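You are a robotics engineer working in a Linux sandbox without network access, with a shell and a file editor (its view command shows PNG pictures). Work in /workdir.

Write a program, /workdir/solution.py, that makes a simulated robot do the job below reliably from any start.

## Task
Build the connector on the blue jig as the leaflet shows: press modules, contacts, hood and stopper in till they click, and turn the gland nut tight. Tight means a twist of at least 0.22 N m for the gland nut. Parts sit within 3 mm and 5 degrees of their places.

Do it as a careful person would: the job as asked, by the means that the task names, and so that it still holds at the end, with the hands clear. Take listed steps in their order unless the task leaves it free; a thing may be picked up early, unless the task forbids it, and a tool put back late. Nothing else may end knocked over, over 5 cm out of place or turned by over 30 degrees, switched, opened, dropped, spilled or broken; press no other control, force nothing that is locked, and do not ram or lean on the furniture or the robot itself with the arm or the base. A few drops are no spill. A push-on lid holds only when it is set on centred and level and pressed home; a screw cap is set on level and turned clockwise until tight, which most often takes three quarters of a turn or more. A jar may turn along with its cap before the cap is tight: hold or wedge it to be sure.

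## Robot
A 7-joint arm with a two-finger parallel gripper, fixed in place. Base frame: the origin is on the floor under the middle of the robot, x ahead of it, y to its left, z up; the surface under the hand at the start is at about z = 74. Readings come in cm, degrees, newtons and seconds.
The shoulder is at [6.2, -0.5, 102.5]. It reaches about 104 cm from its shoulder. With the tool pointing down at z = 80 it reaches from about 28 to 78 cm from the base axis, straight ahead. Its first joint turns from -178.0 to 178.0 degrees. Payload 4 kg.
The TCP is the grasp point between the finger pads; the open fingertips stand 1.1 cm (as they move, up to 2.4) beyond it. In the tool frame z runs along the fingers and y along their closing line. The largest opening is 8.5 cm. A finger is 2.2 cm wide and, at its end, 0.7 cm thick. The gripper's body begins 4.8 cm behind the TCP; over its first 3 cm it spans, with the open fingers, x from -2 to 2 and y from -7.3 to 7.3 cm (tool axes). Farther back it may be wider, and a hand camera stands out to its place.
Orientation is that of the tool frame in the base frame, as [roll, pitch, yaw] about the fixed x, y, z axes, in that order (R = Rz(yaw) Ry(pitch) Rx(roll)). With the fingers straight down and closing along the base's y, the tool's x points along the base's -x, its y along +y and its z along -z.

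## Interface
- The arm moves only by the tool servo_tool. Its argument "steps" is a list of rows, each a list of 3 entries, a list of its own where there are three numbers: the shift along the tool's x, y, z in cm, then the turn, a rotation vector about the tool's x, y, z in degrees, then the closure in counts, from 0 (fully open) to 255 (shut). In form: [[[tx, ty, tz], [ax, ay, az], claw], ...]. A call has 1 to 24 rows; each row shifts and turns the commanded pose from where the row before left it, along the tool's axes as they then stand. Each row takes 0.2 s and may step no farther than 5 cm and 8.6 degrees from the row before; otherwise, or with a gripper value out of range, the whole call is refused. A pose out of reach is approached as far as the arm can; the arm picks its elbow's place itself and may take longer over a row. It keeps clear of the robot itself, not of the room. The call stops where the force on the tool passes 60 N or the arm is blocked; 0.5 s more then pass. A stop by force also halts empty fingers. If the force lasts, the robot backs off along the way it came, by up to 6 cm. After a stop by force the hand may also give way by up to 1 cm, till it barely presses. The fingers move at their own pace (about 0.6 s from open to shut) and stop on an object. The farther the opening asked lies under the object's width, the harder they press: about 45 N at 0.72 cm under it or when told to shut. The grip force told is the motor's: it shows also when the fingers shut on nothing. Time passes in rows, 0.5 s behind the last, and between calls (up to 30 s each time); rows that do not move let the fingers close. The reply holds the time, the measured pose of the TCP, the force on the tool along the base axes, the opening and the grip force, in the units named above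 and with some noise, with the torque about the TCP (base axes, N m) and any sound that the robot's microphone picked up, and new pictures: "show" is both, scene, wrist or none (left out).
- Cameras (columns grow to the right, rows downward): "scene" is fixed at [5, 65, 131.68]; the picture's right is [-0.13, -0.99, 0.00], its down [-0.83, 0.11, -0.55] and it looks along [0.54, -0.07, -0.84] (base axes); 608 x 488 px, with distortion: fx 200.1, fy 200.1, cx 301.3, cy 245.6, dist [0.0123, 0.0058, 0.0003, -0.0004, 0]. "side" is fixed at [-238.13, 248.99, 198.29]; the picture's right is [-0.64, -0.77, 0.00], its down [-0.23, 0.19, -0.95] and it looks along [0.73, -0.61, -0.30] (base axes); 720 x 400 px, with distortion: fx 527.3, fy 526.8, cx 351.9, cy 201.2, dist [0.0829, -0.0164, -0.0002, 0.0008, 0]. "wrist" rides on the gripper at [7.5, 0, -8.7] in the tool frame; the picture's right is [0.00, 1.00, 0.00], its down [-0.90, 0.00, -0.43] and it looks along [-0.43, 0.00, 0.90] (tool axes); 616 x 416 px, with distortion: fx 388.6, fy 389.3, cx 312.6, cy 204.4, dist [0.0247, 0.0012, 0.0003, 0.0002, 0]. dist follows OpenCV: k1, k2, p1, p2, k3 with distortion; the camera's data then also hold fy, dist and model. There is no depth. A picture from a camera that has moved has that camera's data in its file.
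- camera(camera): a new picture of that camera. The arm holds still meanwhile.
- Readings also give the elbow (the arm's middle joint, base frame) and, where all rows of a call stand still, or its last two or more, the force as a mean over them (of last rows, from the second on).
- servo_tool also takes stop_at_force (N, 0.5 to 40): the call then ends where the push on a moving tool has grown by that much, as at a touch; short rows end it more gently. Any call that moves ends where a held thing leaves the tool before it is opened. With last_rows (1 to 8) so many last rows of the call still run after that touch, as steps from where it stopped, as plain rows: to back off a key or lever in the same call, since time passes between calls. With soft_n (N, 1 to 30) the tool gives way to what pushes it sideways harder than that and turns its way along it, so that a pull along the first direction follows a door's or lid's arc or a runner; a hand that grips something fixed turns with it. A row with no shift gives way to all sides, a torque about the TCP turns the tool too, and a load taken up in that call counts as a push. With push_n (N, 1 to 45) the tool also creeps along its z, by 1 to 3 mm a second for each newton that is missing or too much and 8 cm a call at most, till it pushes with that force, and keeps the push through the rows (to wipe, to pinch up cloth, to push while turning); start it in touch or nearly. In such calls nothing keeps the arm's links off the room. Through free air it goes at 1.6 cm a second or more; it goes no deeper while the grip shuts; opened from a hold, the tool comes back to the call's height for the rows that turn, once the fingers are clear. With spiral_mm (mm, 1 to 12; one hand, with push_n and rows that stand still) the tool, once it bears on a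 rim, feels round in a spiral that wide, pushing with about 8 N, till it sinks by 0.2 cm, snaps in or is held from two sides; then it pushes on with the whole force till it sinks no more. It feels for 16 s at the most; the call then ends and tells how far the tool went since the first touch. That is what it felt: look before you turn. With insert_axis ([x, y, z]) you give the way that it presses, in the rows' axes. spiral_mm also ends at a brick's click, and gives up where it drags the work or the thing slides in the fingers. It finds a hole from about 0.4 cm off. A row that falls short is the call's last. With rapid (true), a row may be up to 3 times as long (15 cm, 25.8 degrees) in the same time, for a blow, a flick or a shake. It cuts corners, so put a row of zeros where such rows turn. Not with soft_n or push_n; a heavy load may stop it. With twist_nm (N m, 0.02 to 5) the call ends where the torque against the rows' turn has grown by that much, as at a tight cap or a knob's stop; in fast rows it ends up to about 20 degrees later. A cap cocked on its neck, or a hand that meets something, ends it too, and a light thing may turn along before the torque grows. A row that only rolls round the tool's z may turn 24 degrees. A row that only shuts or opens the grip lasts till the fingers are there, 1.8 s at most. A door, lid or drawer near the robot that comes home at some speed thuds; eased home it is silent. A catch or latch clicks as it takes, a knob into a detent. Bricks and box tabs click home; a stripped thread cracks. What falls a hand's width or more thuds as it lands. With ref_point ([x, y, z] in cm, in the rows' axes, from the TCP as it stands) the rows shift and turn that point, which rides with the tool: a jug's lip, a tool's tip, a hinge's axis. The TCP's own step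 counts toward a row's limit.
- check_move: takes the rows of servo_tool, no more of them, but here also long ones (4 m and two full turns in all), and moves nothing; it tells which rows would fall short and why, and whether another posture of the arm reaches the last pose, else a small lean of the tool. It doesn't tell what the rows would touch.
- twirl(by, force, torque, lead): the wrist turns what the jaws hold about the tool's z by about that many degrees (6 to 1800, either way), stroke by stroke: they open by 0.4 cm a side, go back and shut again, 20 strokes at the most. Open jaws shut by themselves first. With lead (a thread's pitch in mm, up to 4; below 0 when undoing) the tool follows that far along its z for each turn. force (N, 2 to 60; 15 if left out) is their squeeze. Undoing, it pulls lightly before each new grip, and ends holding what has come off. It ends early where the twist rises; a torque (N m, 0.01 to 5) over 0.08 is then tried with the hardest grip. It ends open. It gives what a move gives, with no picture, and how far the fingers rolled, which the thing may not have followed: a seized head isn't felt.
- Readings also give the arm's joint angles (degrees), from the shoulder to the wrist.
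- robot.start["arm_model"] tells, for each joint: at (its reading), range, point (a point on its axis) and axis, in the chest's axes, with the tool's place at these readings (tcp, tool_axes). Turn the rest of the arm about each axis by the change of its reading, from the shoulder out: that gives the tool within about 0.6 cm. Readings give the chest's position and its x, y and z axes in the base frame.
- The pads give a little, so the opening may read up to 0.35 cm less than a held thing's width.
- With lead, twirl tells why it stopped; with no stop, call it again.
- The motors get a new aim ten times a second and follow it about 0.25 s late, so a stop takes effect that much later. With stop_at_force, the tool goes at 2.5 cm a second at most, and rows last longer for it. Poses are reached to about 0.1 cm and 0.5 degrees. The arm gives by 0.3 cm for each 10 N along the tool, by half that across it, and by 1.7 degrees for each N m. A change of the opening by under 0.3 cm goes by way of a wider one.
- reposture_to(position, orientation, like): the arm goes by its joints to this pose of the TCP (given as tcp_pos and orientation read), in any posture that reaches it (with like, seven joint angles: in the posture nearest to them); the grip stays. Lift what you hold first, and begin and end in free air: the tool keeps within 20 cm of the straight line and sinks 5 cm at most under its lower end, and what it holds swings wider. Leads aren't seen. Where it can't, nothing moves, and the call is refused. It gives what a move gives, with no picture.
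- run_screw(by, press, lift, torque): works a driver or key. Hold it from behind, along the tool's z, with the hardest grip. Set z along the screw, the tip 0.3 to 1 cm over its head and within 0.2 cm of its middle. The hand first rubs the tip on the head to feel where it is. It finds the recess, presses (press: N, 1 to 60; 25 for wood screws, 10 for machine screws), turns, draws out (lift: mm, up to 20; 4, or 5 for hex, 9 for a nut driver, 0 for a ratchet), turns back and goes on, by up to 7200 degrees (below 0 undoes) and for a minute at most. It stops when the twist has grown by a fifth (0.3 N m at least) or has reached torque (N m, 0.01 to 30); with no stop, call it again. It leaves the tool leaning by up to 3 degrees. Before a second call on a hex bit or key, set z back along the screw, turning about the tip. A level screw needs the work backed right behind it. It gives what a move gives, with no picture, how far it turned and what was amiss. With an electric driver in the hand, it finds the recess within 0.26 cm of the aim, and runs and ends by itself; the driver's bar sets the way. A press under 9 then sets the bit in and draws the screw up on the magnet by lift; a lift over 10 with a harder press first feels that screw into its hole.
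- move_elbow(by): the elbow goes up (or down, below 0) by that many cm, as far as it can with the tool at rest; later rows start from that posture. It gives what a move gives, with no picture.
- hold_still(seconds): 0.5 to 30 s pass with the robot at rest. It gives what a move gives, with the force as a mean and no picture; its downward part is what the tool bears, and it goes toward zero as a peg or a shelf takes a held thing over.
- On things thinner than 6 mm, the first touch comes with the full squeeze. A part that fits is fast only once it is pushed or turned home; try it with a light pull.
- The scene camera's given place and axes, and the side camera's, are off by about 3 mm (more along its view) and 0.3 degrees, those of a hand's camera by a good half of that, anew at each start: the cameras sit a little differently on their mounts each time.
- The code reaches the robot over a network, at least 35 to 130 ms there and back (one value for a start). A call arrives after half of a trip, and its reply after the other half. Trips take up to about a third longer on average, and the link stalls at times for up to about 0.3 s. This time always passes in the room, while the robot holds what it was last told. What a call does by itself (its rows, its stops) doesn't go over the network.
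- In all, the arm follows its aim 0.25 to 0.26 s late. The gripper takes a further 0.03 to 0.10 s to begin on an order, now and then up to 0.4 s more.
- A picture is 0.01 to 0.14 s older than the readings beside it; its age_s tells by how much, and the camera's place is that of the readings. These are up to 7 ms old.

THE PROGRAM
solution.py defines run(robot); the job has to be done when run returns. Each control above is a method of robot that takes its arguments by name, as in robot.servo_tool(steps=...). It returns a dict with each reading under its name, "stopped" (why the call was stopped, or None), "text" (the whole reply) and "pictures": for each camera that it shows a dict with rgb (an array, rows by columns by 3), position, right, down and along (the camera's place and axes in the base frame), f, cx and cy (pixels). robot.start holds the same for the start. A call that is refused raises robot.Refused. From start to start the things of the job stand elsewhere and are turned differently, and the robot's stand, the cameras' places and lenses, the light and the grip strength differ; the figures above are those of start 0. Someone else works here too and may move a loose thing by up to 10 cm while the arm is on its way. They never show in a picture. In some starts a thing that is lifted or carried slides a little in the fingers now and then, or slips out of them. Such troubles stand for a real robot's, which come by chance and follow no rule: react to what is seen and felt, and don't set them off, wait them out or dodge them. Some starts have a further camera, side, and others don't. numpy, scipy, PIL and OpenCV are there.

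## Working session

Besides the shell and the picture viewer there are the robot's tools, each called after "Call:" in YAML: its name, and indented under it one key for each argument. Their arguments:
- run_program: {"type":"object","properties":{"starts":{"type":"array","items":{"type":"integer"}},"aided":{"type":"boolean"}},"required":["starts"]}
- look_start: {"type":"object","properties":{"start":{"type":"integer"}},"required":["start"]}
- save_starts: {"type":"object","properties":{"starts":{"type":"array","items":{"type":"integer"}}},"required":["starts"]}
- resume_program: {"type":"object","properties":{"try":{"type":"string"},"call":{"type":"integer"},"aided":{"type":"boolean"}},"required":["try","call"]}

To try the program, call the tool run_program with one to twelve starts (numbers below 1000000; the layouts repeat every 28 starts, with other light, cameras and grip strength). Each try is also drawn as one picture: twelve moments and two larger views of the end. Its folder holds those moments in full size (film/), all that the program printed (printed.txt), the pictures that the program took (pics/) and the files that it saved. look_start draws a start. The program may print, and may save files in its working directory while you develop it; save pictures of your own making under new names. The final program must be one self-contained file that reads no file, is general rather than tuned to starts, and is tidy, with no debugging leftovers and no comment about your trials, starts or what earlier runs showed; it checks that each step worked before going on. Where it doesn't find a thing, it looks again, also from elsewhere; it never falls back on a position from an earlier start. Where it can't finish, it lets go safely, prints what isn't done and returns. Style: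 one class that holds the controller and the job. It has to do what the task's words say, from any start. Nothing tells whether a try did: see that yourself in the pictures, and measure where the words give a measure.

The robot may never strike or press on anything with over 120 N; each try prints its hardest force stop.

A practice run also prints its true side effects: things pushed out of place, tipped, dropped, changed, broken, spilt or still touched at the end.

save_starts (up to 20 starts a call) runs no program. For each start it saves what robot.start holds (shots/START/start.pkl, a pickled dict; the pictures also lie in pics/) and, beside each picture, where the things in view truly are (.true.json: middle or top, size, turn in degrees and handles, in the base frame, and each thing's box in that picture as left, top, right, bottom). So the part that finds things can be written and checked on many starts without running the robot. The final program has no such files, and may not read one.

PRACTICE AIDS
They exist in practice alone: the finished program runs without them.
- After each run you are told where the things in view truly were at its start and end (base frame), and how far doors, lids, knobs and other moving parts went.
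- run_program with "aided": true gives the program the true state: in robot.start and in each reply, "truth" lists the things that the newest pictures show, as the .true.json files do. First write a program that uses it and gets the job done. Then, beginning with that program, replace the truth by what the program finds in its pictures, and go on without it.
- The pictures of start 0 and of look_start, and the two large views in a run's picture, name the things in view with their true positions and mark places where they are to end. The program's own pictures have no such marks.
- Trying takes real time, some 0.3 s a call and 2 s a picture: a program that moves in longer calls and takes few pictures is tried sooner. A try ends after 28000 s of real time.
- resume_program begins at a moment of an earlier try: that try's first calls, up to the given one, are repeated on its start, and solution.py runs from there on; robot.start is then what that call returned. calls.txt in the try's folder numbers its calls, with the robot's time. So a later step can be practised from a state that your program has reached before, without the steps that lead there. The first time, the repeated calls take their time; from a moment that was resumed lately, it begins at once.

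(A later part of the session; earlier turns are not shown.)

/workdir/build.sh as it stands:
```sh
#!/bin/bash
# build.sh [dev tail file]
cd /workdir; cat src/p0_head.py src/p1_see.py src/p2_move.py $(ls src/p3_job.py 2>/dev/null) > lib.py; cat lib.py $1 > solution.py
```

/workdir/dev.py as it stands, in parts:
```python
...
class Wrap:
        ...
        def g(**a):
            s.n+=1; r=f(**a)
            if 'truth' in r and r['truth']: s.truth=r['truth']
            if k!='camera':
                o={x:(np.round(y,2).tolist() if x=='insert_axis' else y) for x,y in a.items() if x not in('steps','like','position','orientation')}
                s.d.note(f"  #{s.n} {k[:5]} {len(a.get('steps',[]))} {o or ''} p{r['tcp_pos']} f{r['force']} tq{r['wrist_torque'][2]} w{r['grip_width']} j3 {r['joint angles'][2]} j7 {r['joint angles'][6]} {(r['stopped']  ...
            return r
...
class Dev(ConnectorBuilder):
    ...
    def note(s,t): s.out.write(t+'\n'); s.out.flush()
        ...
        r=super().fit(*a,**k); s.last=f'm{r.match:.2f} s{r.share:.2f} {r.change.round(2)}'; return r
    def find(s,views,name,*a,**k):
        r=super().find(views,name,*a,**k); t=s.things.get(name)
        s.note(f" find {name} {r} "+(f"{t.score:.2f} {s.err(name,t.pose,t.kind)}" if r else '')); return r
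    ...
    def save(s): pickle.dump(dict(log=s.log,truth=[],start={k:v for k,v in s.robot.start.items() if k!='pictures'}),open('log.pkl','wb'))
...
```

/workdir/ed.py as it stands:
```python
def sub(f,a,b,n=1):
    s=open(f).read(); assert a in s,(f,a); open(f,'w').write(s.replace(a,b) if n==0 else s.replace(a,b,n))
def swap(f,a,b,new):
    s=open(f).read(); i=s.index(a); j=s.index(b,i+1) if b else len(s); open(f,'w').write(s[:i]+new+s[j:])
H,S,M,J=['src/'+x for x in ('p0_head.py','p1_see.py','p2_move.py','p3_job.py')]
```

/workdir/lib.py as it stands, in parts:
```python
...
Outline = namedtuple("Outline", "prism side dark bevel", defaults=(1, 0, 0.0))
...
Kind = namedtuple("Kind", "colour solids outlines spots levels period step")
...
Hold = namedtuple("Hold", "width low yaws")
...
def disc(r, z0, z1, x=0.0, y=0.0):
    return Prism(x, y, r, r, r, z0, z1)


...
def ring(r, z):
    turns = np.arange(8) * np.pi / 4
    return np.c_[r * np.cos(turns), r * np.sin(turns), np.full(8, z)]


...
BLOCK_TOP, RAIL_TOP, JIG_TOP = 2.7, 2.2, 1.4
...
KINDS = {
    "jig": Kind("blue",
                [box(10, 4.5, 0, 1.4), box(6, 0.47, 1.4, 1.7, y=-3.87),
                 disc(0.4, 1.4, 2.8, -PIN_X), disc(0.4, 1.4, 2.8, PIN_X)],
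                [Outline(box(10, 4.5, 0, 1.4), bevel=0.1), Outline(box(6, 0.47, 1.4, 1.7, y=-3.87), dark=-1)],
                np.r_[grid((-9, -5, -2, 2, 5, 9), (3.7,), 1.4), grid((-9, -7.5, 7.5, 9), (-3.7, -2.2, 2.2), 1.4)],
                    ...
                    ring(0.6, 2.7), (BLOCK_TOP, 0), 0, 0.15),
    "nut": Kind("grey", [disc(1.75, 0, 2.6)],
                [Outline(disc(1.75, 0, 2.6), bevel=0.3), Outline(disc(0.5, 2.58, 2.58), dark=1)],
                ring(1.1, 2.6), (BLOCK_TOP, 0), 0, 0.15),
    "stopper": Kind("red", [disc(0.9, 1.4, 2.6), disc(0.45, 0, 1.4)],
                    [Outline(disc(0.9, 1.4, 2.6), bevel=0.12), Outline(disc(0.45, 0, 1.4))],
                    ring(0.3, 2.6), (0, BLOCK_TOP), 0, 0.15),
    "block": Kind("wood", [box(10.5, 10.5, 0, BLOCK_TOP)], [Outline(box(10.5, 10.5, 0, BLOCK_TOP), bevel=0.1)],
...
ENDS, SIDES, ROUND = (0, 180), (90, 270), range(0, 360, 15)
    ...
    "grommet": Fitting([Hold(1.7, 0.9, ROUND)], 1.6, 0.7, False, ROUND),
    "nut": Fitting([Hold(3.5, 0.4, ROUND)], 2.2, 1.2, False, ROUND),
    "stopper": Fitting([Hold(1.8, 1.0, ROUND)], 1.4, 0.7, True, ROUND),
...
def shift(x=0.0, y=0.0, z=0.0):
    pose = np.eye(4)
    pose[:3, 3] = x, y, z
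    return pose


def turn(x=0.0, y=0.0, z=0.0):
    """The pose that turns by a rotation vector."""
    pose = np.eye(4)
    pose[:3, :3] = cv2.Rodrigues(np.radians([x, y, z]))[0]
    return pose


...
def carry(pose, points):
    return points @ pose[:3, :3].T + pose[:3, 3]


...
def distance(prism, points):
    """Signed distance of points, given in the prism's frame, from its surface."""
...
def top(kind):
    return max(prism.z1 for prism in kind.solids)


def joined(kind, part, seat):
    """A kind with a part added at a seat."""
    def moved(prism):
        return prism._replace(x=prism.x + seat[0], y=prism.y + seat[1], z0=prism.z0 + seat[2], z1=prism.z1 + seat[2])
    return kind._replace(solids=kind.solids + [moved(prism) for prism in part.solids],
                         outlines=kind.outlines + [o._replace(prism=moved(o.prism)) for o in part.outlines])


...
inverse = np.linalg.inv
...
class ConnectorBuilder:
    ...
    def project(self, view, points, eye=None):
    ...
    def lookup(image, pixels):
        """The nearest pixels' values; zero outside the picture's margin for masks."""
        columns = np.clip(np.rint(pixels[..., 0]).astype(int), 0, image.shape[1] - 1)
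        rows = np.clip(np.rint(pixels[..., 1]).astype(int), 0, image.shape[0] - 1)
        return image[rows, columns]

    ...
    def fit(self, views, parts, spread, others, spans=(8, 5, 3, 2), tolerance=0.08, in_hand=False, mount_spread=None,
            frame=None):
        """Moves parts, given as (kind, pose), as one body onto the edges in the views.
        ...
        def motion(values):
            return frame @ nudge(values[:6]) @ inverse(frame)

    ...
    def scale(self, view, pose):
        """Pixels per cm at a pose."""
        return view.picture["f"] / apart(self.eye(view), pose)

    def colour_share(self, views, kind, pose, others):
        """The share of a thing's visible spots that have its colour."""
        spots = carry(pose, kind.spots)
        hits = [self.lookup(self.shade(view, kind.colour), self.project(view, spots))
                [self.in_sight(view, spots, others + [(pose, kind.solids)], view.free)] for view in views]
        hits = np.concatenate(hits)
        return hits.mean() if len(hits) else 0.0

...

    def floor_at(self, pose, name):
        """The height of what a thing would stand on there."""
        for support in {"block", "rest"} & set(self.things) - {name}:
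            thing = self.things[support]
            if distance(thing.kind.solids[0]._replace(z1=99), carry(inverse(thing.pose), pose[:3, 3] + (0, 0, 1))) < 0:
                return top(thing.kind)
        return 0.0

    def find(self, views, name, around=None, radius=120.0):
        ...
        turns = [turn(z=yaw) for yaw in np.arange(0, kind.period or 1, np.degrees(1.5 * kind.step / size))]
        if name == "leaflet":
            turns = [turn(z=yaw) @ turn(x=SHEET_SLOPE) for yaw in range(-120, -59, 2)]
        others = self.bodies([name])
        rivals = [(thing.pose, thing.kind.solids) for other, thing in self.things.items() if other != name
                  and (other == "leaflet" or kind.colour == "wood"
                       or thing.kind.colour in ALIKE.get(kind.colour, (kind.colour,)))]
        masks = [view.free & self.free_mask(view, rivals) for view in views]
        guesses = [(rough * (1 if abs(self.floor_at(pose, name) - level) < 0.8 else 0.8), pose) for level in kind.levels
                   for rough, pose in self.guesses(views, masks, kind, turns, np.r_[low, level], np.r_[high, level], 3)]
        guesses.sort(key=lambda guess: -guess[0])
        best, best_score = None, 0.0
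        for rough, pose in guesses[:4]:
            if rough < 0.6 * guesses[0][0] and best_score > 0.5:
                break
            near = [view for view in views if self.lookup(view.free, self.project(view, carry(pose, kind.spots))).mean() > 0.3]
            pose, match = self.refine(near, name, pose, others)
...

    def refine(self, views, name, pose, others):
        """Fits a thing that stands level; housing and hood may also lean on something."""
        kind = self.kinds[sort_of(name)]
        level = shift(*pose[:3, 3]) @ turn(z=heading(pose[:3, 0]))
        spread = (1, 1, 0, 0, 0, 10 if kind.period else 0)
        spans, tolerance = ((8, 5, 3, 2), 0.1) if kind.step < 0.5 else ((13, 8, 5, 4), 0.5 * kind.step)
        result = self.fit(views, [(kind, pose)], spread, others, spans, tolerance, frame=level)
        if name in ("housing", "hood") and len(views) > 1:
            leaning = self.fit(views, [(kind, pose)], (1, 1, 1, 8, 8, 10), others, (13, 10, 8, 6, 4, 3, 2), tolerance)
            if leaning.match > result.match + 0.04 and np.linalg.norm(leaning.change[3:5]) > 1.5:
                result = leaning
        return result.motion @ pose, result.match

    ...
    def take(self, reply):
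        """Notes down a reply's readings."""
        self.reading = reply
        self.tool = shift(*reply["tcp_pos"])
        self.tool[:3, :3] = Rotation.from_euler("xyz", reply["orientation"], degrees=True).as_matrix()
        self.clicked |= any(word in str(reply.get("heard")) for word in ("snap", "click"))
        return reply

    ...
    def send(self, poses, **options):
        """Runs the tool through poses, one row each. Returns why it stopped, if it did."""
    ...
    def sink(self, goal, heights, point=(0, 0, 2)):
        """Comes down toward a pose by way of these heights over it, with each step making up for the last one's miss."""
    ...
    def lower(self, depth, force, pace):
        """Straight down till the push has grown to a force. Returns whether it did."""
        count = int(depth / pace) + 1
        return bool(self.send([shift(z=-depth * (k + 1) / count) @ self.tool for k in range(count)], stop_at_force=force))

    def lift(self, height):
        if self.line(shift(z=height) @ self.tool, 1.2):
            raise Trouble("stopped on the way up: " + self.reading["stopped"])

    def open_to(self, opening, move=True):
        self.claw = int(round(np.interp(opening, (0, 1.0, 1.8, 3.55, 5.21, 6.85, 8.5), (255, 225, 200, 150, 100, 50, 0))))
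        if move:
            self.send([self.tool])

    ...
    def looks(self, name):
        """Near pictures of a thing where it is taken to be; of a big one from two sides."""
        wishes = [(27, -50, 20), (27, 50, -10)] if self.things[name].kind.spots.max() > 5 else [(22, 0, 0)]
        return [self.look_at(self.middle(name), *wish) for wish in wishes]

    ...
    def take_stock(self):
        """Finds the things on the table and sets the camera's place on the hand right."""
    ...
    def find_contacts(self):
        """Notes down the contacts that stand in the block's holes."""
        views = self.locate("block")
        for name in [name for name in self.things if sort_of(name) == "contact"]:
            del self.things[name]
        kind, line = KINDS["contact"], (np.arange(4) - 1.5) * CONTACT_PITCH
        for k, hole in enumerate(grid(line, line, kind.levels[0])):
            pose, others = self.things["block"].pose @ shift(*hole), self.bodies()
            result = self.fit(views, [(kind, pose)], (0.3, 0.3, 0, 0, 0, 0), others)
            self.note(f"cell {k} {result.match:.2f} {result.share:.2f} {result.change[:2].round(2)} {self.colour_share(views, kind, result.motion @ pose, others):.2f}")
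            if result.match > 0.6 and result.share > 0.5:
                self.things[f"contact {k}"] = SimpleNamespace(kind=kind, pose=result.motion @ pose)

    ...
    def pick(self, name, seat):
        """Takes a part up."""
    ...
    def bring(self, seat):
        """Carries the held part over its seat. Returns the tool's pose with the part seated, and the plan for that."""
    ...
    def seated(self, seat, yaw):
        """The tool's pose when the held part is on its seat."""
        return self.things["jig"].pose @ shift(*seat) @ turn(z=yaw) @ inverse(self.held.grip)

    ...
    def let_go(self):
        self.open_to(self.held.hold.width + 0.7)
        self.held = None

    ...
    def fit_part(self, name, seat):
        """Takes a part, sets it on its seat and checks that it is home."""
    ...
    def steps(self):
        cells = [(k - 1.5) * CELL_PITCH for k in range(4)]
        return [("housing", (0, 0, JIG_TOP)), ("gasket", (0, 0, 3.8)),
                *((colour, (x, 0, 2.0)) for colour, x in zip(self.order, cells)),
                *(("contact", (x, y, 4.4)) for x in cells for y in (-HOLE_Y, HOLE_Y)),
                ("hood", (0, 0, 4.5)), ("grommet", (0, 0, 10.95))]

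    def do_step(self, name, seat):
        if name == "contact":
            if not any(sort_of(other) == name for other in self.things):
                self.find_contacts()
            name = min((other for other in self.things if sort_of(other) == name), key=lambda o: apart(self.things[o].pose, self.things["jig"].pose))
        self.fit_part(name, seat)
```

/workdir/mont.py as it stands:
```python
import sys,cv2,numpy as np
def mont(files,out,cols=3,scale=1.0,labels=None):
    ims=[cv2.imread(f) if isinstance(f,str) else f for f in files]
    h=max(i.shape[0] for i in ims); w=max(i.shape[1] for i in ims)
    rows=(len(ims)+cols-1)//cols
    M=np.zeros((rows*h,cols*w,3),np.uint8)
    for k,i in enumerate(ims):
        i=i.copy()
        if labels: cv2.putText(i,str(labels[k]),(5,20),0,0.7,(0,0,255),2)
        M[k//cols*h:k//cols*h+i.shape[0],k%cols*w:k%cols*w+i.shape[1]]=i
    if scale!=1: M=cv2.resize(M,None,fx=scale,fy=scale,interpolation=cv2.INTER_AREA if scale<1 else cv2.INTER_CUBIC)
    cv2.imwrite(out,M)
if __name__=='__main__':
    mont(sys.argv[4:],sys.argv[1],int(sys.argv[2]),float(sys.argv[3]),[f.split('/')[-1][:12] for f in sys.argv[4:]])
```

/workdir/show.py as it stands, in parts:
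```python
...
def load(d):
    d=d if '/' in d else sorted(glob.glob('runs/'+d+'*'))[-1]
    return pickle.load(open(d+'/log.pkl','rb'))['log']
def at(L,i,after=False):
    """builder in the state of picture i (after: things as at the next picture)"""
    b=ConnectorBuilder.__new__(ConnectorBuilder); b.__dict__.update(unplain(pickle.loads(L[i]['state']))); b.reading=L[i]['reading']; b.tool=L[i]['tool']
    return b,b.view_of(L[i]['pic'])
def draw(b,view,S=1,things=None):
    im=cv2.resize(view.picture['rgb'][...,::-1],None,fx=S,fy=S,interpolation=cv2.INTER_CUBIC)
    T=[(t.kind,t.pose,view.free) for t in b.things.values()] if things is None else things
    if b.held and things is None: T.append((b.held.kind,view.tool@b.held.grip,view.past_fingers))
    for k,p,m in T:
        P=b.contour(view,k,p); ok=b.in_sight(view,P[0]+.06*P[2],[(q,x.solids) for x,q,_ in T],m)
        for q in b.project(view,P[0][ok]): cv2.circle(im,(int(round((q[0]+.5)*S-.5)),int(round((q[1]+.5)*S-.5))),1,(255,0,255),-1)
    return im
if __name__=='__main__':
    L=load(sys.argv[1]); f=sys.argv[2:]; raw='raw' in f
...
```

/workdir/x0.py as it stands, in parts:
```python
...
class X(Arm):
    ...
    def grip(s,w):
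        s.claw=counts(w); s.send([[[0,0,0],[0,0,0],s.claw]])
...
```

Call:
resume_program:
  try: "023_start0"
  call: 418
  aided: true

```text
start 0: the program ran to its end; ended at 789 s after 2 calls; force stops 0; side effects: cn hood is still touched; picture: runs/024_start0/film.png
truly, at the start (base frame, cm): connector jig middle [26.9, 32.9, 75.4], turned 102.0 degrees; connector housing middle [67.9, 18.7, 78.1], turned -35.0 degrees; housing gasket middle [62.9, 11.7, 76.5], turned -35.0 degrees; rubber grommet middle [6.6, 64.7, 78.0], turned -43.0 degrees; orange module middle [17.7, 61.3, 79.0], turned -43.0 degrees; power contact middle [-0.6, 57.1, 76.7], turned -43.0 degrees; power contact middle [3.0, 60.9, 76.7], turned -43.0 degrees; white module middle [10.2, 68.5, 79.0], turned -43.0 degrees; power contact middle [3.2, 53.6, 76.7], turned -43.0 degrees; power contact middle [6.8, 57.4, 76.7], turned -43.0 degrees; blue module middle [21.5, 57.8, 79.0], turned -43.0 degrees; power contact middle [7.0, 50.0, 76.7], turned -43.0 degrees; power contact middle [10.6, 53.8, 76.7], turned -43.0 degrees; green module middle [13.9, 64.9, 79.0], turned -43.0 degrees; power contact middle [10.8, 46.4, 76.7], turned -43.0 degrees; power contact middle [14.4, 50.2, 76.7], turned -43.0 degrees
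truly, at the end (base frame, cm): connector jig middle [26.9, 32.8, 75.4], turned 103.0 degrees; connector housing middle [27.0, 32.8, 77.3], turned 103.0 degrees; housing gasket middle [27.0, 32.8, 78.1], turned 103.0 degrees; rubber grommet middle [6.7, 64.6, 78.0], turned -42.0 degrees; orange module middle [28.0, 28.2, 78.3], turned -77.0 degrees; power contact middle [-0.2, 56.9, 76.7], turned -42.0 degrees; power contact middle [3.3, 60.8, 76.7], turned -42.0 degrees; white module middle [27.3, 31.2, 78.3], turned -78.0 degrees; power contact middle [27.5, 34.5, 80.6], turned -121.0 degrees; power contact middle [7.2, 57.3, 76.7], turned -42.0 degrees; blue module middle [26.6, 34.3, 78.3], turned -77.0 degrees; power contact middle [28.2, 31.4, 80.6], turned -121.0 degrees; power contact middle [26.4, 31.1, 80.6], turned -122.0 degrees; green module middle [25.9, 37.4, 78.3], turned -78.0 degrees; power contact middle [28.9, 28.4, 80.6], turned -123.0 degrees; power contact middle [27.1, 28.0, 80.6], turned -110.0 degrees
Traceback (most recent call last):
  File "solution.py", line 1005, in pick
    load = self.plan(name, seat)
  File "solution.py", line 1199, in plan
    p=super().plan(*a,**k); s.note(f" plan {p.name} {p.hold} yaw {p.yaw} lean {np.degrees(np.arcsin(p.hand[2,0])):.0f} cost {p.cost:.2f}"); return p
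  File "solution.py", line 963, in plan
    raise Trouble(f"no way to hold the {name}")
<run_path>.Trouble: no way to hold the nut
```

```bash
cd /workdir && cat runs/024_start0/trace.txt | cut -c1-200; grep 'find nut' runs/023_start0/trace.txt; python show.py 024 0; ls -la --time-style=full-iso runs/023_start0/ | awk '{print $7,$9}' | sort | sed -n '2p;$p'
```

```text
  #419 servo 11  p[11.83, 53.71, 90.24] f[0.9, 0.0, -0.2] tq-0.04 w0.0 j3 -13.6 j7 -12.3   
 pic 0 nut look_at<looks
 find nut True 0.58 [13.04 58.07 75.29]
 find nut True 0.71 [12.35 57.77 78.  ]
 find nut True 0.71 [12.54 58.14 77.99]
00:00:00.000000000 calls.txt
21:37:52.834628997 ..
```

View /workdir/tmp/a.png

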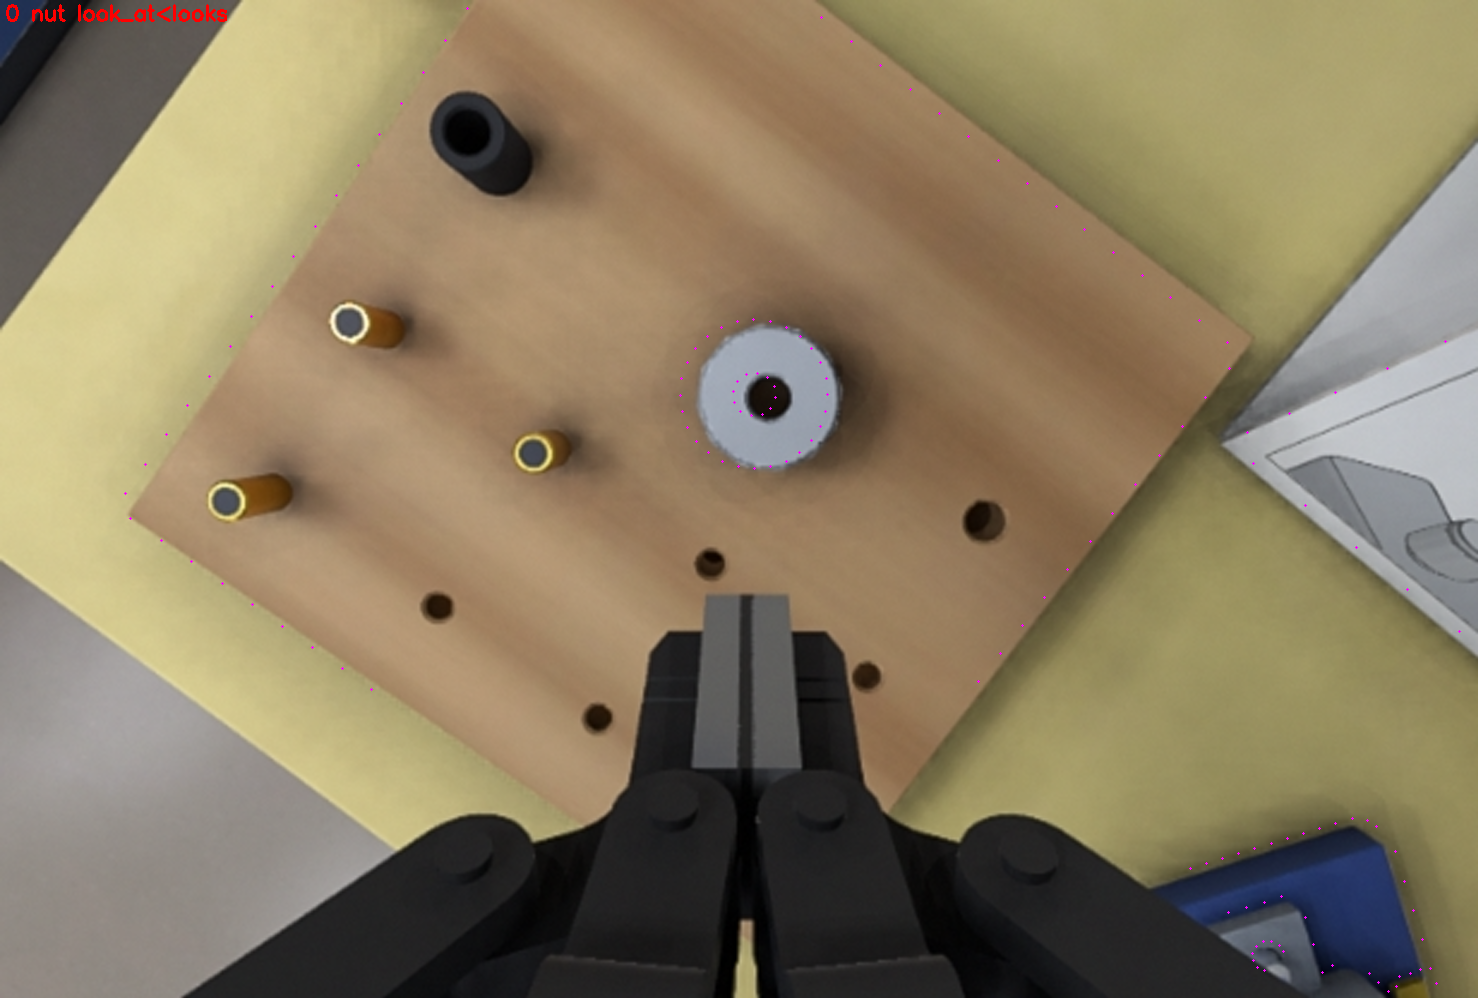

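```bash
cd /workdir && grep ' pic ' runs/023_start0/trace.txt | grep -n 'contact look\|grommet look\|white look\|green look' | head; cat > t16.py <<'E'
import sys; sys.argv=['x']; exec(open('show.py').read().split("if __name__")[0])
L=load('023'); ims=[]
for name in ('nut','stopper'):
  c=[]
  for i in range(5,len(L)):
    b,v=at(L,i); t=b.things[name]; p=carry(t.pose,np.array([[0,0,1.3]])); px=b.project(v,p)[0]
    if 40<px[0]<576 and 40<px[1]<376 and b.lookup(v.free,px[None]).all(): c.append((b.scale(v,t.pose),i,px))
  c.sort(key=lambda c:-c[0]); print(name,[(round(s),i) for s,i,_ in c[:12]])
  for s,i,px in c[:12:3]+c[-2:]:
    b,v=at(L,i); t=b.things[name]; r=b.fit([v],[(t.kind,t.pose)],(.3,.3,0,0,0,0),[]); S=90/s
    im=draw(b,v,S,[(t.kind,r.motion@t.pose,v.free)]); im=cv2.copyMakeBorder(im,300,300,300,300,0); u,w=np.int32(px*S)+300
    im=im[w-230:w+230,u-230:u+230].copy(); cv2.putText(im,f"{i} {r.match:.2f}",(5,25),0,.8,(0,0,255),2); ims.append(im)
mont(ims,'tmp/a.png',4,.8)
E
python t16.py
```

```text
26: pic 25 white look_at<looks
32: pic 31 green look_at<looks
35: pic 34 contact look_at<looks
36: pic 35 contact look_at<looks
60: pic 59 grommet look_at<looks
nut [(24, 42), (21, 46), (21, 44), (20, 29), (19, 23), (18, 50), (15, 59), (14, 35), (14, 22), (14, 34), (14, 28)]
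stopper [(20, 60), (18, 26), (14, 59), (13, 25), (12, 31), (12, 22), (11, 34)]
```

View /workdir/tmp/a.png

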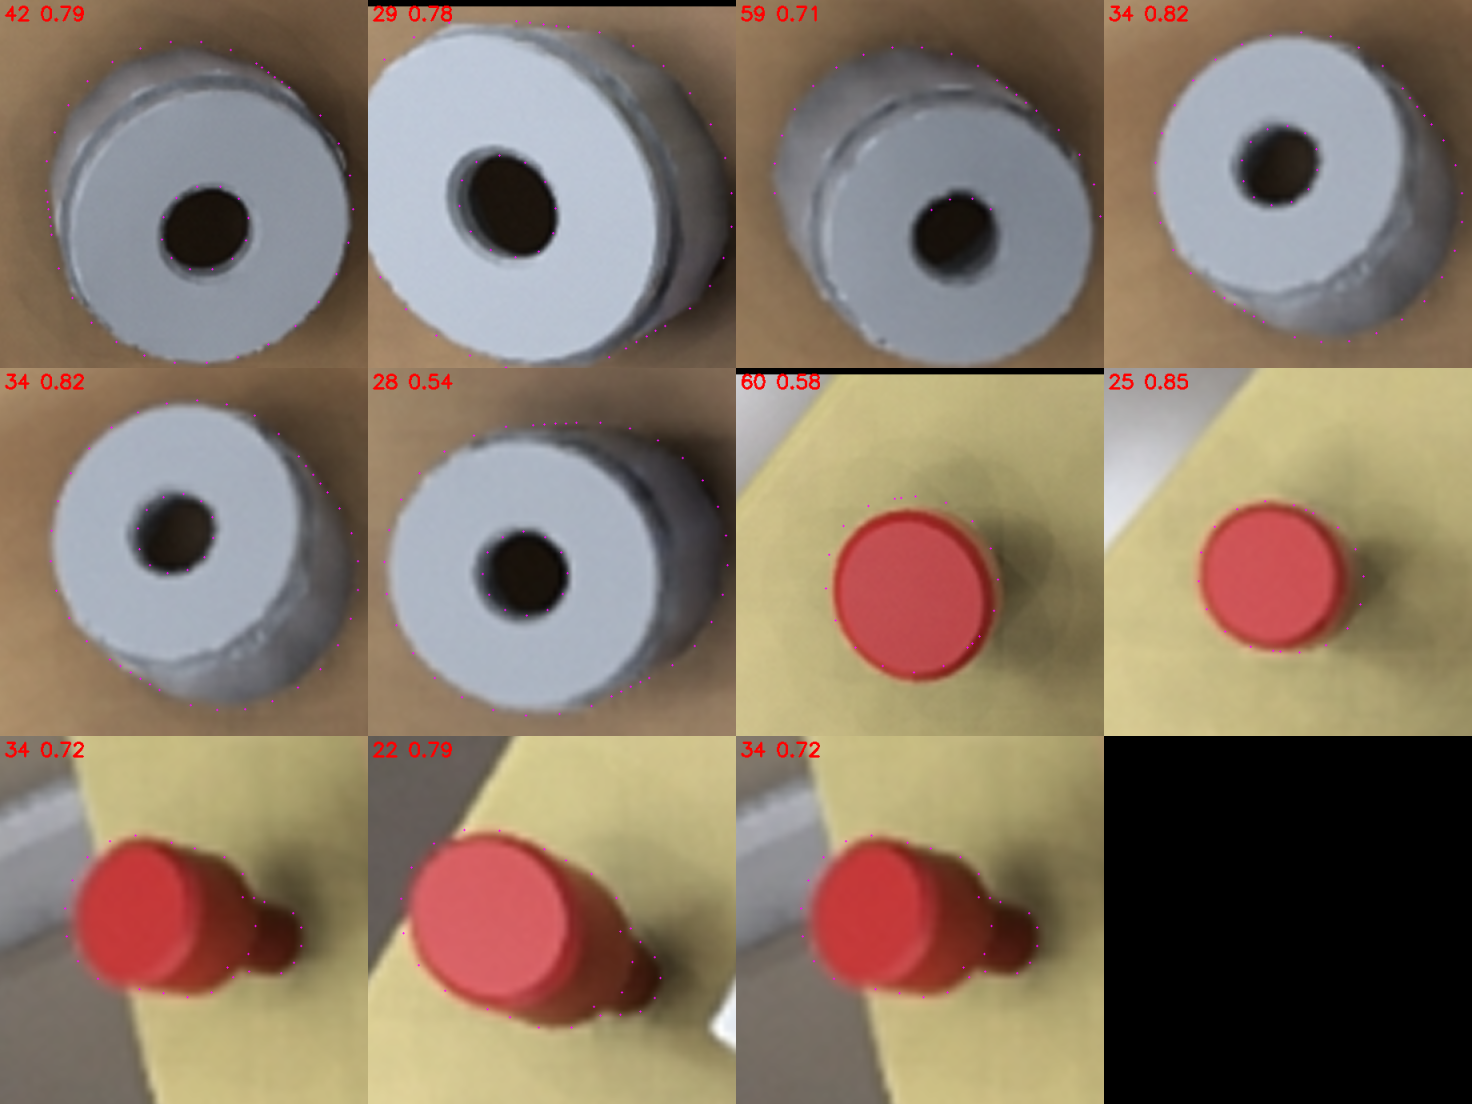

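```bash
cd /workdir && cat > t16.py <<'E'
import sys; sys.argv=['x']; exec(open('show.py').read().split("if __name__")[0])
L=load('023')
def test(name,idx,mk,params):
    V=[at(L,i) for i in idx]; b=V[-1][0]; t=b.things[name]; views=[v for _,v in V]; R=[]
    for p in params:
        k=t.kind._replace(outlines=mk(*p)); r=b.fit(views,[(k,t.pose)],(.3,.3,0,0,0,0),[],(5,3,2),.03); R.append((round(r.match,3),p,r.change[:2].round(2)))
    R.sort(key=lambda r:-r[0]); print(name,R[:5])
test('nut',[42,46,44,29,23,50,59,35,22,34,28],lambda r,bv,h,z:[Outline(disc(r,0,2.6),bevel=bv),Outline(disc(h,z,z),dark=1)],product((1.62,1.66,1.7,1.74),(.1,.2,.3),(.5,),(2.58,2.45)))
test('stopper',[60,26,59,25,31,22,34],lambda r,bv,z,s:[Outline(disc(r,z,2.6),bevel=bv),Outline(disc(s,0,z))],product((.84,.87,.9),(.08,.16),(1.2,1.4,1.6),(.39,.43)))
E
python t16.py; python - <<'E'
import json,glob,collections
for nm in ('gland stopper','gland nut','rubber grommet'):
    C={}
    for f in glob.glob('/workdir/shots/*/pics/*.true.json'):
        for t in json.load(open(f))['things']:
            if t['name']==nm: C[int(f.split('/')[3])]=(t['centre'][2],t['tilt'])
    print(nm,sorted(C.items()))
E
```

```text
nut [(0.668, (1.62, 0.1, 0.5, 2.45), array([-0.12, -0.15])), (0.666, (1.62, 0.1, 0.5, 2.58), array([-0.11, -0.16])), (0.616, (1.62, 0.2, 0.5, 2.45), array([-0.13, -0.16])), (0.6, (1.62, 0.3, 0.5, 2.58), array([-0.11, -0.16])), (0.598, (1.66, 0.2, 0.5, 2.58), array([-0.1 , -0.16]))]
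stopper [(0.776, (0.9, 0.08, 1.6, 0.39), array([-0.21, -0.25])), (0.771, (0.87, 0.08, 1.6, 0.39), array([-0.21, -0.25])), (0.771, (0.87, 0.16, 1.6, 0.39), array([-0.21, -0.24])), (0.75, (0.87, 0.08, 1.4, 0.39), array([-0.21, -0.24])), (0.75, (0.87, 0.16, 1.4, 0.39), array([-0.21, -0.23]))]
gland stopper [(8, (75.3, 0)), (10, (75.3, 0)), (29, (75.3, 0))]
gland nut [(2, (78.0, 0)), (4, (78.0, 0)), (6, (78.0, 0)), (8, (78.0, 0)), (9, (78.0, 0)), (10, (78.0, 0)), (12, (78.0, 0)), (13, (78.0, 0)), (14, (78.0, 0)), (15, (78.0, 0)), (16, (78.0, 0)), (22, (78.0, 0)), (23, (78.0, 0)), (25, (78.0, 0)), (27, (78.0, 0)), (29, (78.0, 0))]
rubber grommet [(0, (78.0, 0)), (1, (78.0, 0)), (3, (78.0, 0)), (5, (78.0, 0)), (7, (78.0, 0)), (10, (78.0, 0)), (11, (78.0, 0)), (12, (78.0, 0)), (16, (78.0, 0)), (17, (78.0, 0)), (18, (78.0, 0)), (19, (78.0, 0)), (20, (78.0, 0)), (21, (78.0, 0)), (24, (78.0, 0)), (26, (78.0, 0)), (28, (78.0, 0)), (29, (78.0, 0))]
```

```bash
cd /workdir && python - <<'E'
exec(open('ed.py').read())
sub(H,'[Outline(disc(1.75, 0, 2.6), bevel=0.3), Outline(disc(0.5, 2.58, 2.58), dark=1)]','[Outline(disc(1.62, 0, 2.6), bevel=0.1), Outline(disc(0.5, 2.52, 2.52), dark=1)]')
sub(H,'Kind("grey", [disc(1.75, 0, 2.6)]','Kind("grey", [disc(1.65, 0, 2.6)]')
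sub(H,'''[disc(0.9, 1.4, 2.6), disc(0.45, 0, 1.4)],
                    [Outline(disc(0.9, 1.4, 2.6), bevel=0.12), Outline(disc(0.45, 0, 1.4))],
                    ring(0.3, 2.6), (0, BLOCK_TOP)''','''[disc(0.88, 1.55, 2.6), disc(0.39, 0, 1.55)],
                    [Outline(disc(0.88, 1.55, 2.6), bevel=0.1), Outline(disc(0.39, 0, 1.55))],
                    ring(0.3, 2.6), (0, BLOCK_TOP)''')
sub(H,'Hold(3.5, 0.4, ROUND)','Hold(3.35, 0.4, ROUND)')
swap(S,'        guesses = [(rough * (1 if','    def refine','''        guesses = [guess for level in kind.levels
                   for guess in self.guesses(views, masks, kind, turns, np.r_[low, level], np.r_[high, level], 3)]
        guesses = sorted(((rough * self.footing(pose, name), pose) for rough, pose in guesses), key=lambda g: -g[0])
        best = None
        for rough, pose in guesses[:4]:
            if best and rough < 0.6 * guesses[0][0] and best.score > 0.5:
                break
            spots = carry(pose, kind.spots)
            near = [view for view in views if self.lookup(view.free, self.project(view, spots)).mean() > 0.3]
            pose, match = self.refine(near, name, pose, others)
            score = match * self.colour_share(near, kind, pose, others) if near else 0
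            if score > 0.4 and (not best or score ** 2 * rough > best.score ** 2 * best.rough):
                best = SimpleNamespace(kind=kind, pose=pose, score=score, rough=rough)
        if best:
            self.things[name] = best
        return bool(best)

''')
swap(S,'    def floor_at','    def find','''    def footing(self, pose, name):
        """How likely a thing is to stand at the height of a pose, going by what is under it."""
        floor = 0.0
        for stand in {"block", "rest"} & set(self.things) - {name}:
            thing = self.things[stand]
            if distance(thing.kind.solids[0]._replace(z1=99), carry(inverse(thing.pose), pose[:3, 3] + (0, 0, 1))) < 0:
                floor = top(thing.kind)
        return 1.0 if abs(pose[2, 3] - self.table_z - floor) < 0.8 else 0.7

''')
sub(J,'''            self.note(f"cell {k} {result.match:.2f} {result.share:.2f} {result.change[:2].round(2)} {self.colour_share(views, kind, result.motion @ pose, others):.2f}")\n''','')
sub(J,'result.match > 0.6 and result.share > 0.5','result.match > 0.5 and result.share > 0.45')
E
cat > dev_n.py <<'E'
def run(robot):
    d=Dev(robot); own=abs(robot.start['tcp_pos'][0]-48.15)<.02
    try:
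        d.take_stock(); S=d.steps()
        for s in S[:2]+S[-2:]: d.tag=s[0]; d.do_step(*s)
        seat=(0,0,11.6); d.tag='nut'
        d.pick('nut',seat); setting=d.bring(seat); goal=d.seated(seat,setting.yaw)
        axis=shift(*(d.things['jig'].pose@shift(*seat))[:3,3])
        d.sink(goal,(3.0,2.4),d.held.grip[:3,3]); d.lower(3,5,.15)
        foot=lambda:(d.tool@d.held.grip)[2,3]-74
        print('touch foot',foot(),d.reading['joint angles'][6],d.reading['grip_width'])
        if own:
          for stroke in range(6):
            for part in range(4):
                t=d.tool; r=d.send([axis@turn(z=-5*(k+1))@inverse(axis)@t for k in range(8)],push_n=6,twist_nm=.25)
                print(stroke,d.reading['joint angles'][6],'%.2f'%foot(),d.reading['force'],d.reading['wrist_torque'][2],d.reading.get('heard') or '',(r or '')[:150])
                if r or abs(d.reading['joint angles'][6])>115: break
            if r: break
            d.open_to(5); t=d.tool; d.send([axis@turn(z=8*(k+1))@inverse(axis)@t for k in range(20)]); d.open_to(0)
        else:
            for k in range(3):
                d.take(d.robot.twirl(by=720,force=30,torque=.3,lead=1.5)); print('%.2f'%foot(),d.reading['text'][:900])
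                if d.reading['stopped']: break
        print(d.reading['text'][:700]); z=foot(); d.let_go(); d.lift(4)
        d.kinds["jig"] = d.things["jig"].kind = joined(d.kinds["jig"], KINDS['nut'], (0,0,z)); d.looks('jig')
        d.tag='stopper'; d.fit_part('stopper',(0,0,z+2.6-1.55)); d.looks('jig')
    except Exception: traceback.print_exc(limit=-3)
    finally: d.save()
E
./build.sh "dev.py dev_n.py"
```

```text
(no output)
```

Call:
run_program:
  starts: [0,9]
  aided: true

```text
start 0: the program ran to its end; ended at 487 s after 226 calls; force stops 0; side effects: none; picture: runs/025_start0/film.png
truly, at the start (base frame, cm): connector jig middle [26.9, 32.9, 75.4], turned 102.0 degrees; connector housing middle [67.9, 18.7, 78.1], turned -35.0 degrees; housing gasket middle [62.9, 11.7, 76.5], turned -35.0 degrees; rubber grommet middle [6.6, 64.7, 78.0], turned -43.0 degrees; orange module middle [17.7, 61.3, 79.0], turned -43.0 degrees; power contact middle [-0.6, 57.1, 76.7], turned -43.0 degrees; power contact middle [3.0, 60.9, 76.7], turned -43.0 degrees; white module middle [10.2, 68.5, 79.0], turned -43.0 degrees; power contact middle [3.2, 53.6, 76.7], turned -43.0 degrees; power contact middle [6.8, 57.4, 76.7], turned -43.0 degrees; blue module middle [21.5, 57.8, 79.0], turned -43.0 degrees; power contact middle [7.0, 50.0, 76.7], turned -43.0 degrees; power contact middle [10.6, 53.8, 76.7], turned -43.0 degrees; green module middle [13.9, 64.9, 79.0], turned -43.0 degrees; power contact middle [10.8, 46.4, 76.7], turned -43.0 degrees; power contact middle [14.4, 50.2, 76.7], turned -43.0 degrees
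truly, at the end (base frame, cm): connector jig middle [27.0, 32.9, 75.4], turned 102.0 degrees; connector housing middle [27.0, 32.9, 77.3], turned 102.0 degrees; housing gasket middle [26.9, 32.9, 78.1], turned 102.0 degrees; orange module middle [17.7, 61.3, 79.0], turned -43.0 degrees; power contact middle [-0.6, 57.1, 76.7], turned -43.0 degrees; power contact middle [3.0, 60.9, 76.7], turned -43.0 degrees; white module middle [10.2, 68.5, 79.0], turned -43.0 degrees; power contact middle [3.2, 53.6, 76.7], turned -43.0 degrees; power contact middle [6.8, 57.4, 76.7], turned -43.0 degrees; blue module middle [21.5, 57.8, 79.0], turned -43.0 degrees; power contact middle [7.0, 50.0, 76.7], turned -43.0 degrees; power contact middle [10.6, 53.8, 76.7], turned -43.0 degrees; green module middle [13.9, 64.9, 79.0], turned -43.0 degrees; power contact middle [10.8, 46.4, 76.7], turned -43.0 degrees; power contact middle [14.4, 50.2, 76.7], turned -43.0 degrees; connector hood middle [27.0, 32.9, 82.5], turned 102.0 degrees
touch foot 12.266126235633223 -0.6 3.5
0 -33.9 12.25 [3.0, 2.0, 4.0] 0.06  
0 -68.8 12.23 [2.5, -0.8, 7.1] 0.03  
0 -103.7 12.22 [4.2, -3.1, 5.6] 0.04  
0 -138.8 12.21 [3.4, -2.8, 5.8] 0.05  
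1 -35.3 11.96 [0.7, -3.7, 4.9] 0.07  
1 -69.6 11.92 [0.8, -3.2, 4.9] 0.01  
1 -104.1 11.94 [1.1, -4.9, 6.8] 0.04  
1 -139.4 11.89 [-0.3, -3.5, 8.1] 0.04  
2 -36.8 11.55 [-0.6, -1.4, 4.2] 0.06  
2 -70.9 11.53 [-1.6, -1.5, 5.9] 0.03  
2 -106.1 11.52 [0.8, -2.7, 4.8] 0.01  
2 -141.0 11.50 [-0.2, -3.8, 3.6] 0.0  
3 -37.9 11.21 [1.9, -2.6, 6.7] 0.05  
3 -71.2 11.19 [1.1, -4.7, 6.8] 0.05  
3 -106.0 11.18 [2.9, -4.1, 5.3] 0.01  
3 -141.5 11.18 [2.5, -6.3, 5.2] 0.01  
4 -38.3 10.88 [1.7, -3.9, 7.6] 0.07  
4 -71.5 10.88 [2.7, -4.9, 4.8] 0.03  
4 -106.5 10.87 [1.8, -5.1, 6.7] 0.03  
4 -142.5 10.85 [-0.4, -5.2, 5.3] 0.05  
5 -26.5 10.78 [-0.2, 0.4, 2.1] -0.04  stopped in row 6: the torque grew by the amount asked; the commanded pose is now the measured one
time: 405.6
tcp_pos: [27.88, 33.54, 87.28]
orientation: [-179.3, 1.1, 32.6]
force: [-0.2, 0.4, 2.1]
wrist_torque: [0.01, -0.04, -0.04]
grip_width: 3.43
finger_force: 45.1
joint angles: [50.6, 25.9, -7.2, 109.2, 2.9, 45.8, -26.5]
elbow: [17.89, 13.67, 140.65]
joints allow a turn about the tool's z of: [220.0, -260.0]
chest position: [0.0, 0.0, 102.48]
chest axes: [[1.0, 0.0, 0.0], [0.0, 1.0, 0.0], [0.0, 0.0, 1.0]]
stopped in row 6: the torque grew by the amount asked; the commanded pose is now the measured one

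start 9: the program ran to its end; ended at 388 s after 188 calls; force stops 0; side effects: none; picture: runs/025_start9/film.png
truly, at the start (base frame, cm): connector jig middle [38.8, 22.8, 75.4], turned -52.0 degrees; connector housing middle [67.9, 12.0, 78.1], turned -38.0 degrees; housing gasket middle [62.6, 5.2, 76.5], turned -38.0 degrees; orange module middle [27.6, 66.5, 79.0], turned -48.0 degrees; white module middle [20.7, 74.3, 79.0], turned -48.0 degrees; blue module middle [31.0, 62.6, 79.0], turned -48.0 degrees; green module middle [24.1, 70.4, 79.0], turned -48.0 degrees; connector hood middle [73.1, 18.8, 80.2], turned -38.0 degrees; gland nut middle [22.0, 65.0, 78.0], turned -48.0 degrees; connector leaflet middle [52.2, 45.9, 87.3], turned -44.0 degrees
truly, at the end (base frame, cm): connector jig middle [38.8, 22.8, 75.4], turned -52.0 degrees; connector housing middle [38.8, 22.8, 77.3], turned -52.0 degrees; orange module middle [27.6, 66.5, 79.0], turned -48.0 degrees; white module middle [20.7, 74.3, 79.0], turned -48.0 degrees; blue module middle [31.0, 62.6, 79.0], turned -48.0 degrees; green module middle [24.1, 70.4, 79.0], turned -48.0 degrees; connector hood middle [38.8, 22.8, 82.5], turned -52.0 degrees; gland nut middle [38.8, 22.8, 87.4], turned 64.0 degrees; gland stopper middle [38.8, 22.9, 88.6], turned -90.0 degrees; connector leaflet middle [52.2, 45.9, 87.3], turned -44.0 degrees; connector shell rest middle [67.9, 12.0, 75.1], turned -38.0 degrees
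touch foot 14.489466264968613 -5.2 3.41
14.51 time: 326.7
tcp_pos: [38.93, 22.86, 91.04]
orientation: [-179.8, -0.3, -11.8]
force: [-0.7, -0.6, 0.4]
mean force: [0.83, -0.58, 3.52]
wrist_torque: [-0.04, 0.03, 0.01]
grip_width: 0.0
finger_force: 34.1
joint angles: [60.0, 23.4, 34.4, 108.2, -16.3, 53.0, -29.7]
elbow: [15.12, 14.54, 140.94]
chest position: [-0.01, 0.01, 102.48]
chest axes: [[1.0, 0.0, 0.0], [0.0, 1.0, 0.0], [0.0, 0.0, 1.0]]
fingers rolled: 230.0
strokes: 2
stopped: the grip shut on nothing
time: 326.7
tcp_pos: [38.93, 22.86, 91.04]
orientation: [-179.8, -0.3, -11.8]
force: [-0.7, -0.6, 0.4]
mean force: [0.83, -0.58, 3.52]
wrist_torque: [-0.04, 0.03, 0.01]
grip_width: 0.0
finger_force: 34.1
joint angles: [60.0, 23.4, 34.4, 108.2, -16.3, 53.0, -29.7]
elbow: [15.12, 14.54, 140.94]
chest position: [-0.01, 0.01, 102.48]
chest axes: [[1.0, 0.0, 0.0], [0.0, 1.0, 0.0], [0.0, 0.0, 1.0]]
fingers rolled: 230.0
strokes: 2
stopped: the grip shut on nothing
```

```bash
cd /workdir && ls -ld --time-style=full-iso runs/02[3-5]* | awk '{print $7,$9}'; for r in 0 9; do echo; grep -v ' pic ' runs/025_start$r/trace.txt | sed -n '/plan nut/,$p' | grep -v 'push_n.: 6' | cut -c1-175 | awk '!/servo [0-9]+  p/ || NR<0'; done; python - <<'E'
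import sys; sys.argv=['x']; exec(open('/workdir/show.py').read().split("if __name__")[0])
ims=[]
for r in ('025_start0','025_start9'):
    L=load(r); n=len(L); sel=[i for i,l in enumerate(L) if 'check_hold' in l['tag'] and ('nut' in l['tag'] or 'stopper' in l['tag'])]+[n-1]
    ims+=[draw(*at(L,i)) for i in sel]
mont(ims,'tmp/a.png',3,.8)
E
```

```text
21:36:43.554626609 runs/023_start0
21:57:47.894670184 runs/024_start0
22:16:13.950708304 runs/025_start0
22:12:27.046700483 runs/025_start9

 plan nut Hold(width=3.35, low=0.4, yaws=range(0, 360, 15)) yaw 30 lean 0 cost 0.88
 track nut True m0.68 s1.00 [-0.   -0.02  0.    0.    0.    0.  ] [12.55 57.91 77.99]
  #145 servo 8 {'stop_at_force': 6} p[12.49, 57.87, 79.33] f[0.1, -0.1, -0.3] tq-0.03 w4.7 j3 -4.5 j7 -11.3   
 hold 0.99 (0, array([-0.2 , -0.09, -0.19])) [27.08 32.93 91.42]
 track jig True m0.86 s0.43 [ 0.05 -0.03  0.    0.    0.   -0.04] [26.97 32.96 75.39] err [ 0.07  0.06 -0.01] yaw 0.1 tilt 0.0/0
  #153 servo 21 {'stop_at_force': 5} p[26.87, 32.9, 88.77] f[1.7, 1.8, 1.2] tq0.0 w3.5 j3 -0.2 j7 -0.6 stopped in row 16: TOUCH  
 find stopper True 0.93 [ 3.85 70.99 75.29]
 plan stopper Hold(width=1.8, low=1.0, yaws=range(0, 360, 15)) yaw 60 lean 0 cost 0.67
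 track stopper True m0.96 s0.65 [-0.    0.02  0.    0.    0.    0.  ] [ 3.84 70.99 75.29]
  #204 servo 7 {'stop_at_force': 6} p[3.8, 70.93, 77.13] f[-0.1, -0.5, -0.3] tq0.05 w3.15 j3 -9.4 j7 10.7   
 hold 1.00 (0, array([-0.  ,  0.03, -0.04])) [26.91 32.82 90.83]
 track jig True m0.81 s0.41 [-0.01  0.03  0.    0.    0.   -0.06] [26.94 32.94 75.39] err [ 0.04 -0.06 -0.01] yaw 0.0 tilt 0.0/0
  #213 servo 6 {'stop_at_force': 16} p[26.91, 32.94, 90.77] f[-0.1, -0.3, 0.4] tq0.01 w1.79 j3 -1.6 j7 -1.1 stopped in row 6: TOUCH  
  #214 servo 8 {'push_n': 16, 'insert_axis': [-0.02, -0.0, 1.0], 'spiral_mm': 4} p[27.06, 32.78, 90.74] f[-4.2, 1.7, 10.3] tq0.01 w1.79 j3 -2.6 j7 -0.8   [0.15, -0.19, 0.0]
 inserted left 1.58 clicked False
  #220 servo 22 {'stop_at_force': 22} p[26.95, 32.89, 91.81] f[0.4, -0.5, 1.7] tq0.03 w0.0 j3 -3.1 j7 -1.2 stopped in row 18: TOUCH snap 
 pressed left 1.03 clicked True

 plan nut Hold(width=3.35, low=0.4, yaws=range(0, 360, 15)) yaw 15 lean 0 cost 0.94
 track nut True m0.82 s1.00 [ 0.04 -0.03  0.    0.    0.    0.  ] [21.95 65.04 77.99] err [-0.05  0.04 -0.01] yaw -0.0 tilt 0.0/0
  #141 servo 8 {'stop_at_force': 6} p[21.97, 65.02, 79.36] f[0.3, -0.2, 0.2] tq-0.02 w4.76 j3 -18.0 j7 -24.3   
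 hold 0.94 (0, array([-0.18, -0.08, -0.16])) [38.85 23.1  91.07] err [0.15 0.1  0.17] yaw -0.0 tilt 1.3/0
 track jig True m0.76 s0.33 [ 0.02 -0.    0.    0.    0.    0.03] [38.82 22.84 75.39] err [ 0.02  0.04 -0.01] yaw 0.2 tilt 0.0/0
  #153 servo 21 {'stop_at_force': 5} p[38.87, 22.85, 91.02] f[-0.2, 0.5, 0.9] tq0.01 w3.41 j3 -18.0 j7 -5.2 stopped in row 5: TOUCH  
  #154 twirl 0 {'by': 720, 'force': 30, 'torque': 0.3, 'lead': 1.5} p[38.93, 22.86, 91.04] f[-0.7, -0.6, 0.4] tq0.01 w0.0 j3 34.4 j7 -29.7 the grip shut on nothing  
 find stopper True 1.00 [17.52 37.41 75.29] err [ 0.02  0.01 -0.01] yaw -0.0 tilt 0.0/0
 plan stopper Hold(width=1.8, low=1.0, yaws=range(0, 360, 15)) yaw 30 lean 0 cost 0.63
 track stopper True m0.96 s0.65 [-0.06  0.06  0.    0.    0.    0.  ] [17.44 37.41 75.29] err [-0.06  0.01 -0.01] yaw -0.0 tilt 0.0/0
  #168 servo 6 {'stop_at_force': 6} p[17.37, 37.42, 77.4] f[0.0, 0.3, -0.5] tq-0.03 w3.2 j3 -21.9 j7 -25.5   
 hold 0.89 (0, array([ 0.02, -0.02,  0.01])) [38.72 22.78 94.36] err [ 0.02 -0.02  0.06] yaw -0.0 tilt 0.5/1
 track jig True m0.73 s0.39 [ 0.04  0.04  0.    0.    0.   -0.07] [38.88 22.83 75.39] err [ 0.08  0.03 -0.01] yaw 0.1 tilt 0.0/0
  #176 servo 5 {'stop_at_force': 16} p[38.93, 22.83, 93.7] f[0.1, 0.2, 0.3] tq0.03 w1.82 j3 -19.8 j7 -4.2   
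 inserted left 0.76 clicked False
  #182 servo 16 {'stop_at_force': 22} p[38.91, 22.87, 93.59] f[-0.5, -0.9, -0.1] tq0.03 w0.0 j3 -19.5 j7 -4.9   
 pressed left -0.92 clicked False
  #187 move_ 0 {'by': 3.071855937202514} p[39.42, 18.81, 91.5] f[-0.3, -0.4, 0.7] tq-0.01 w0.0 j3 -36.8 j7 82.4   
```

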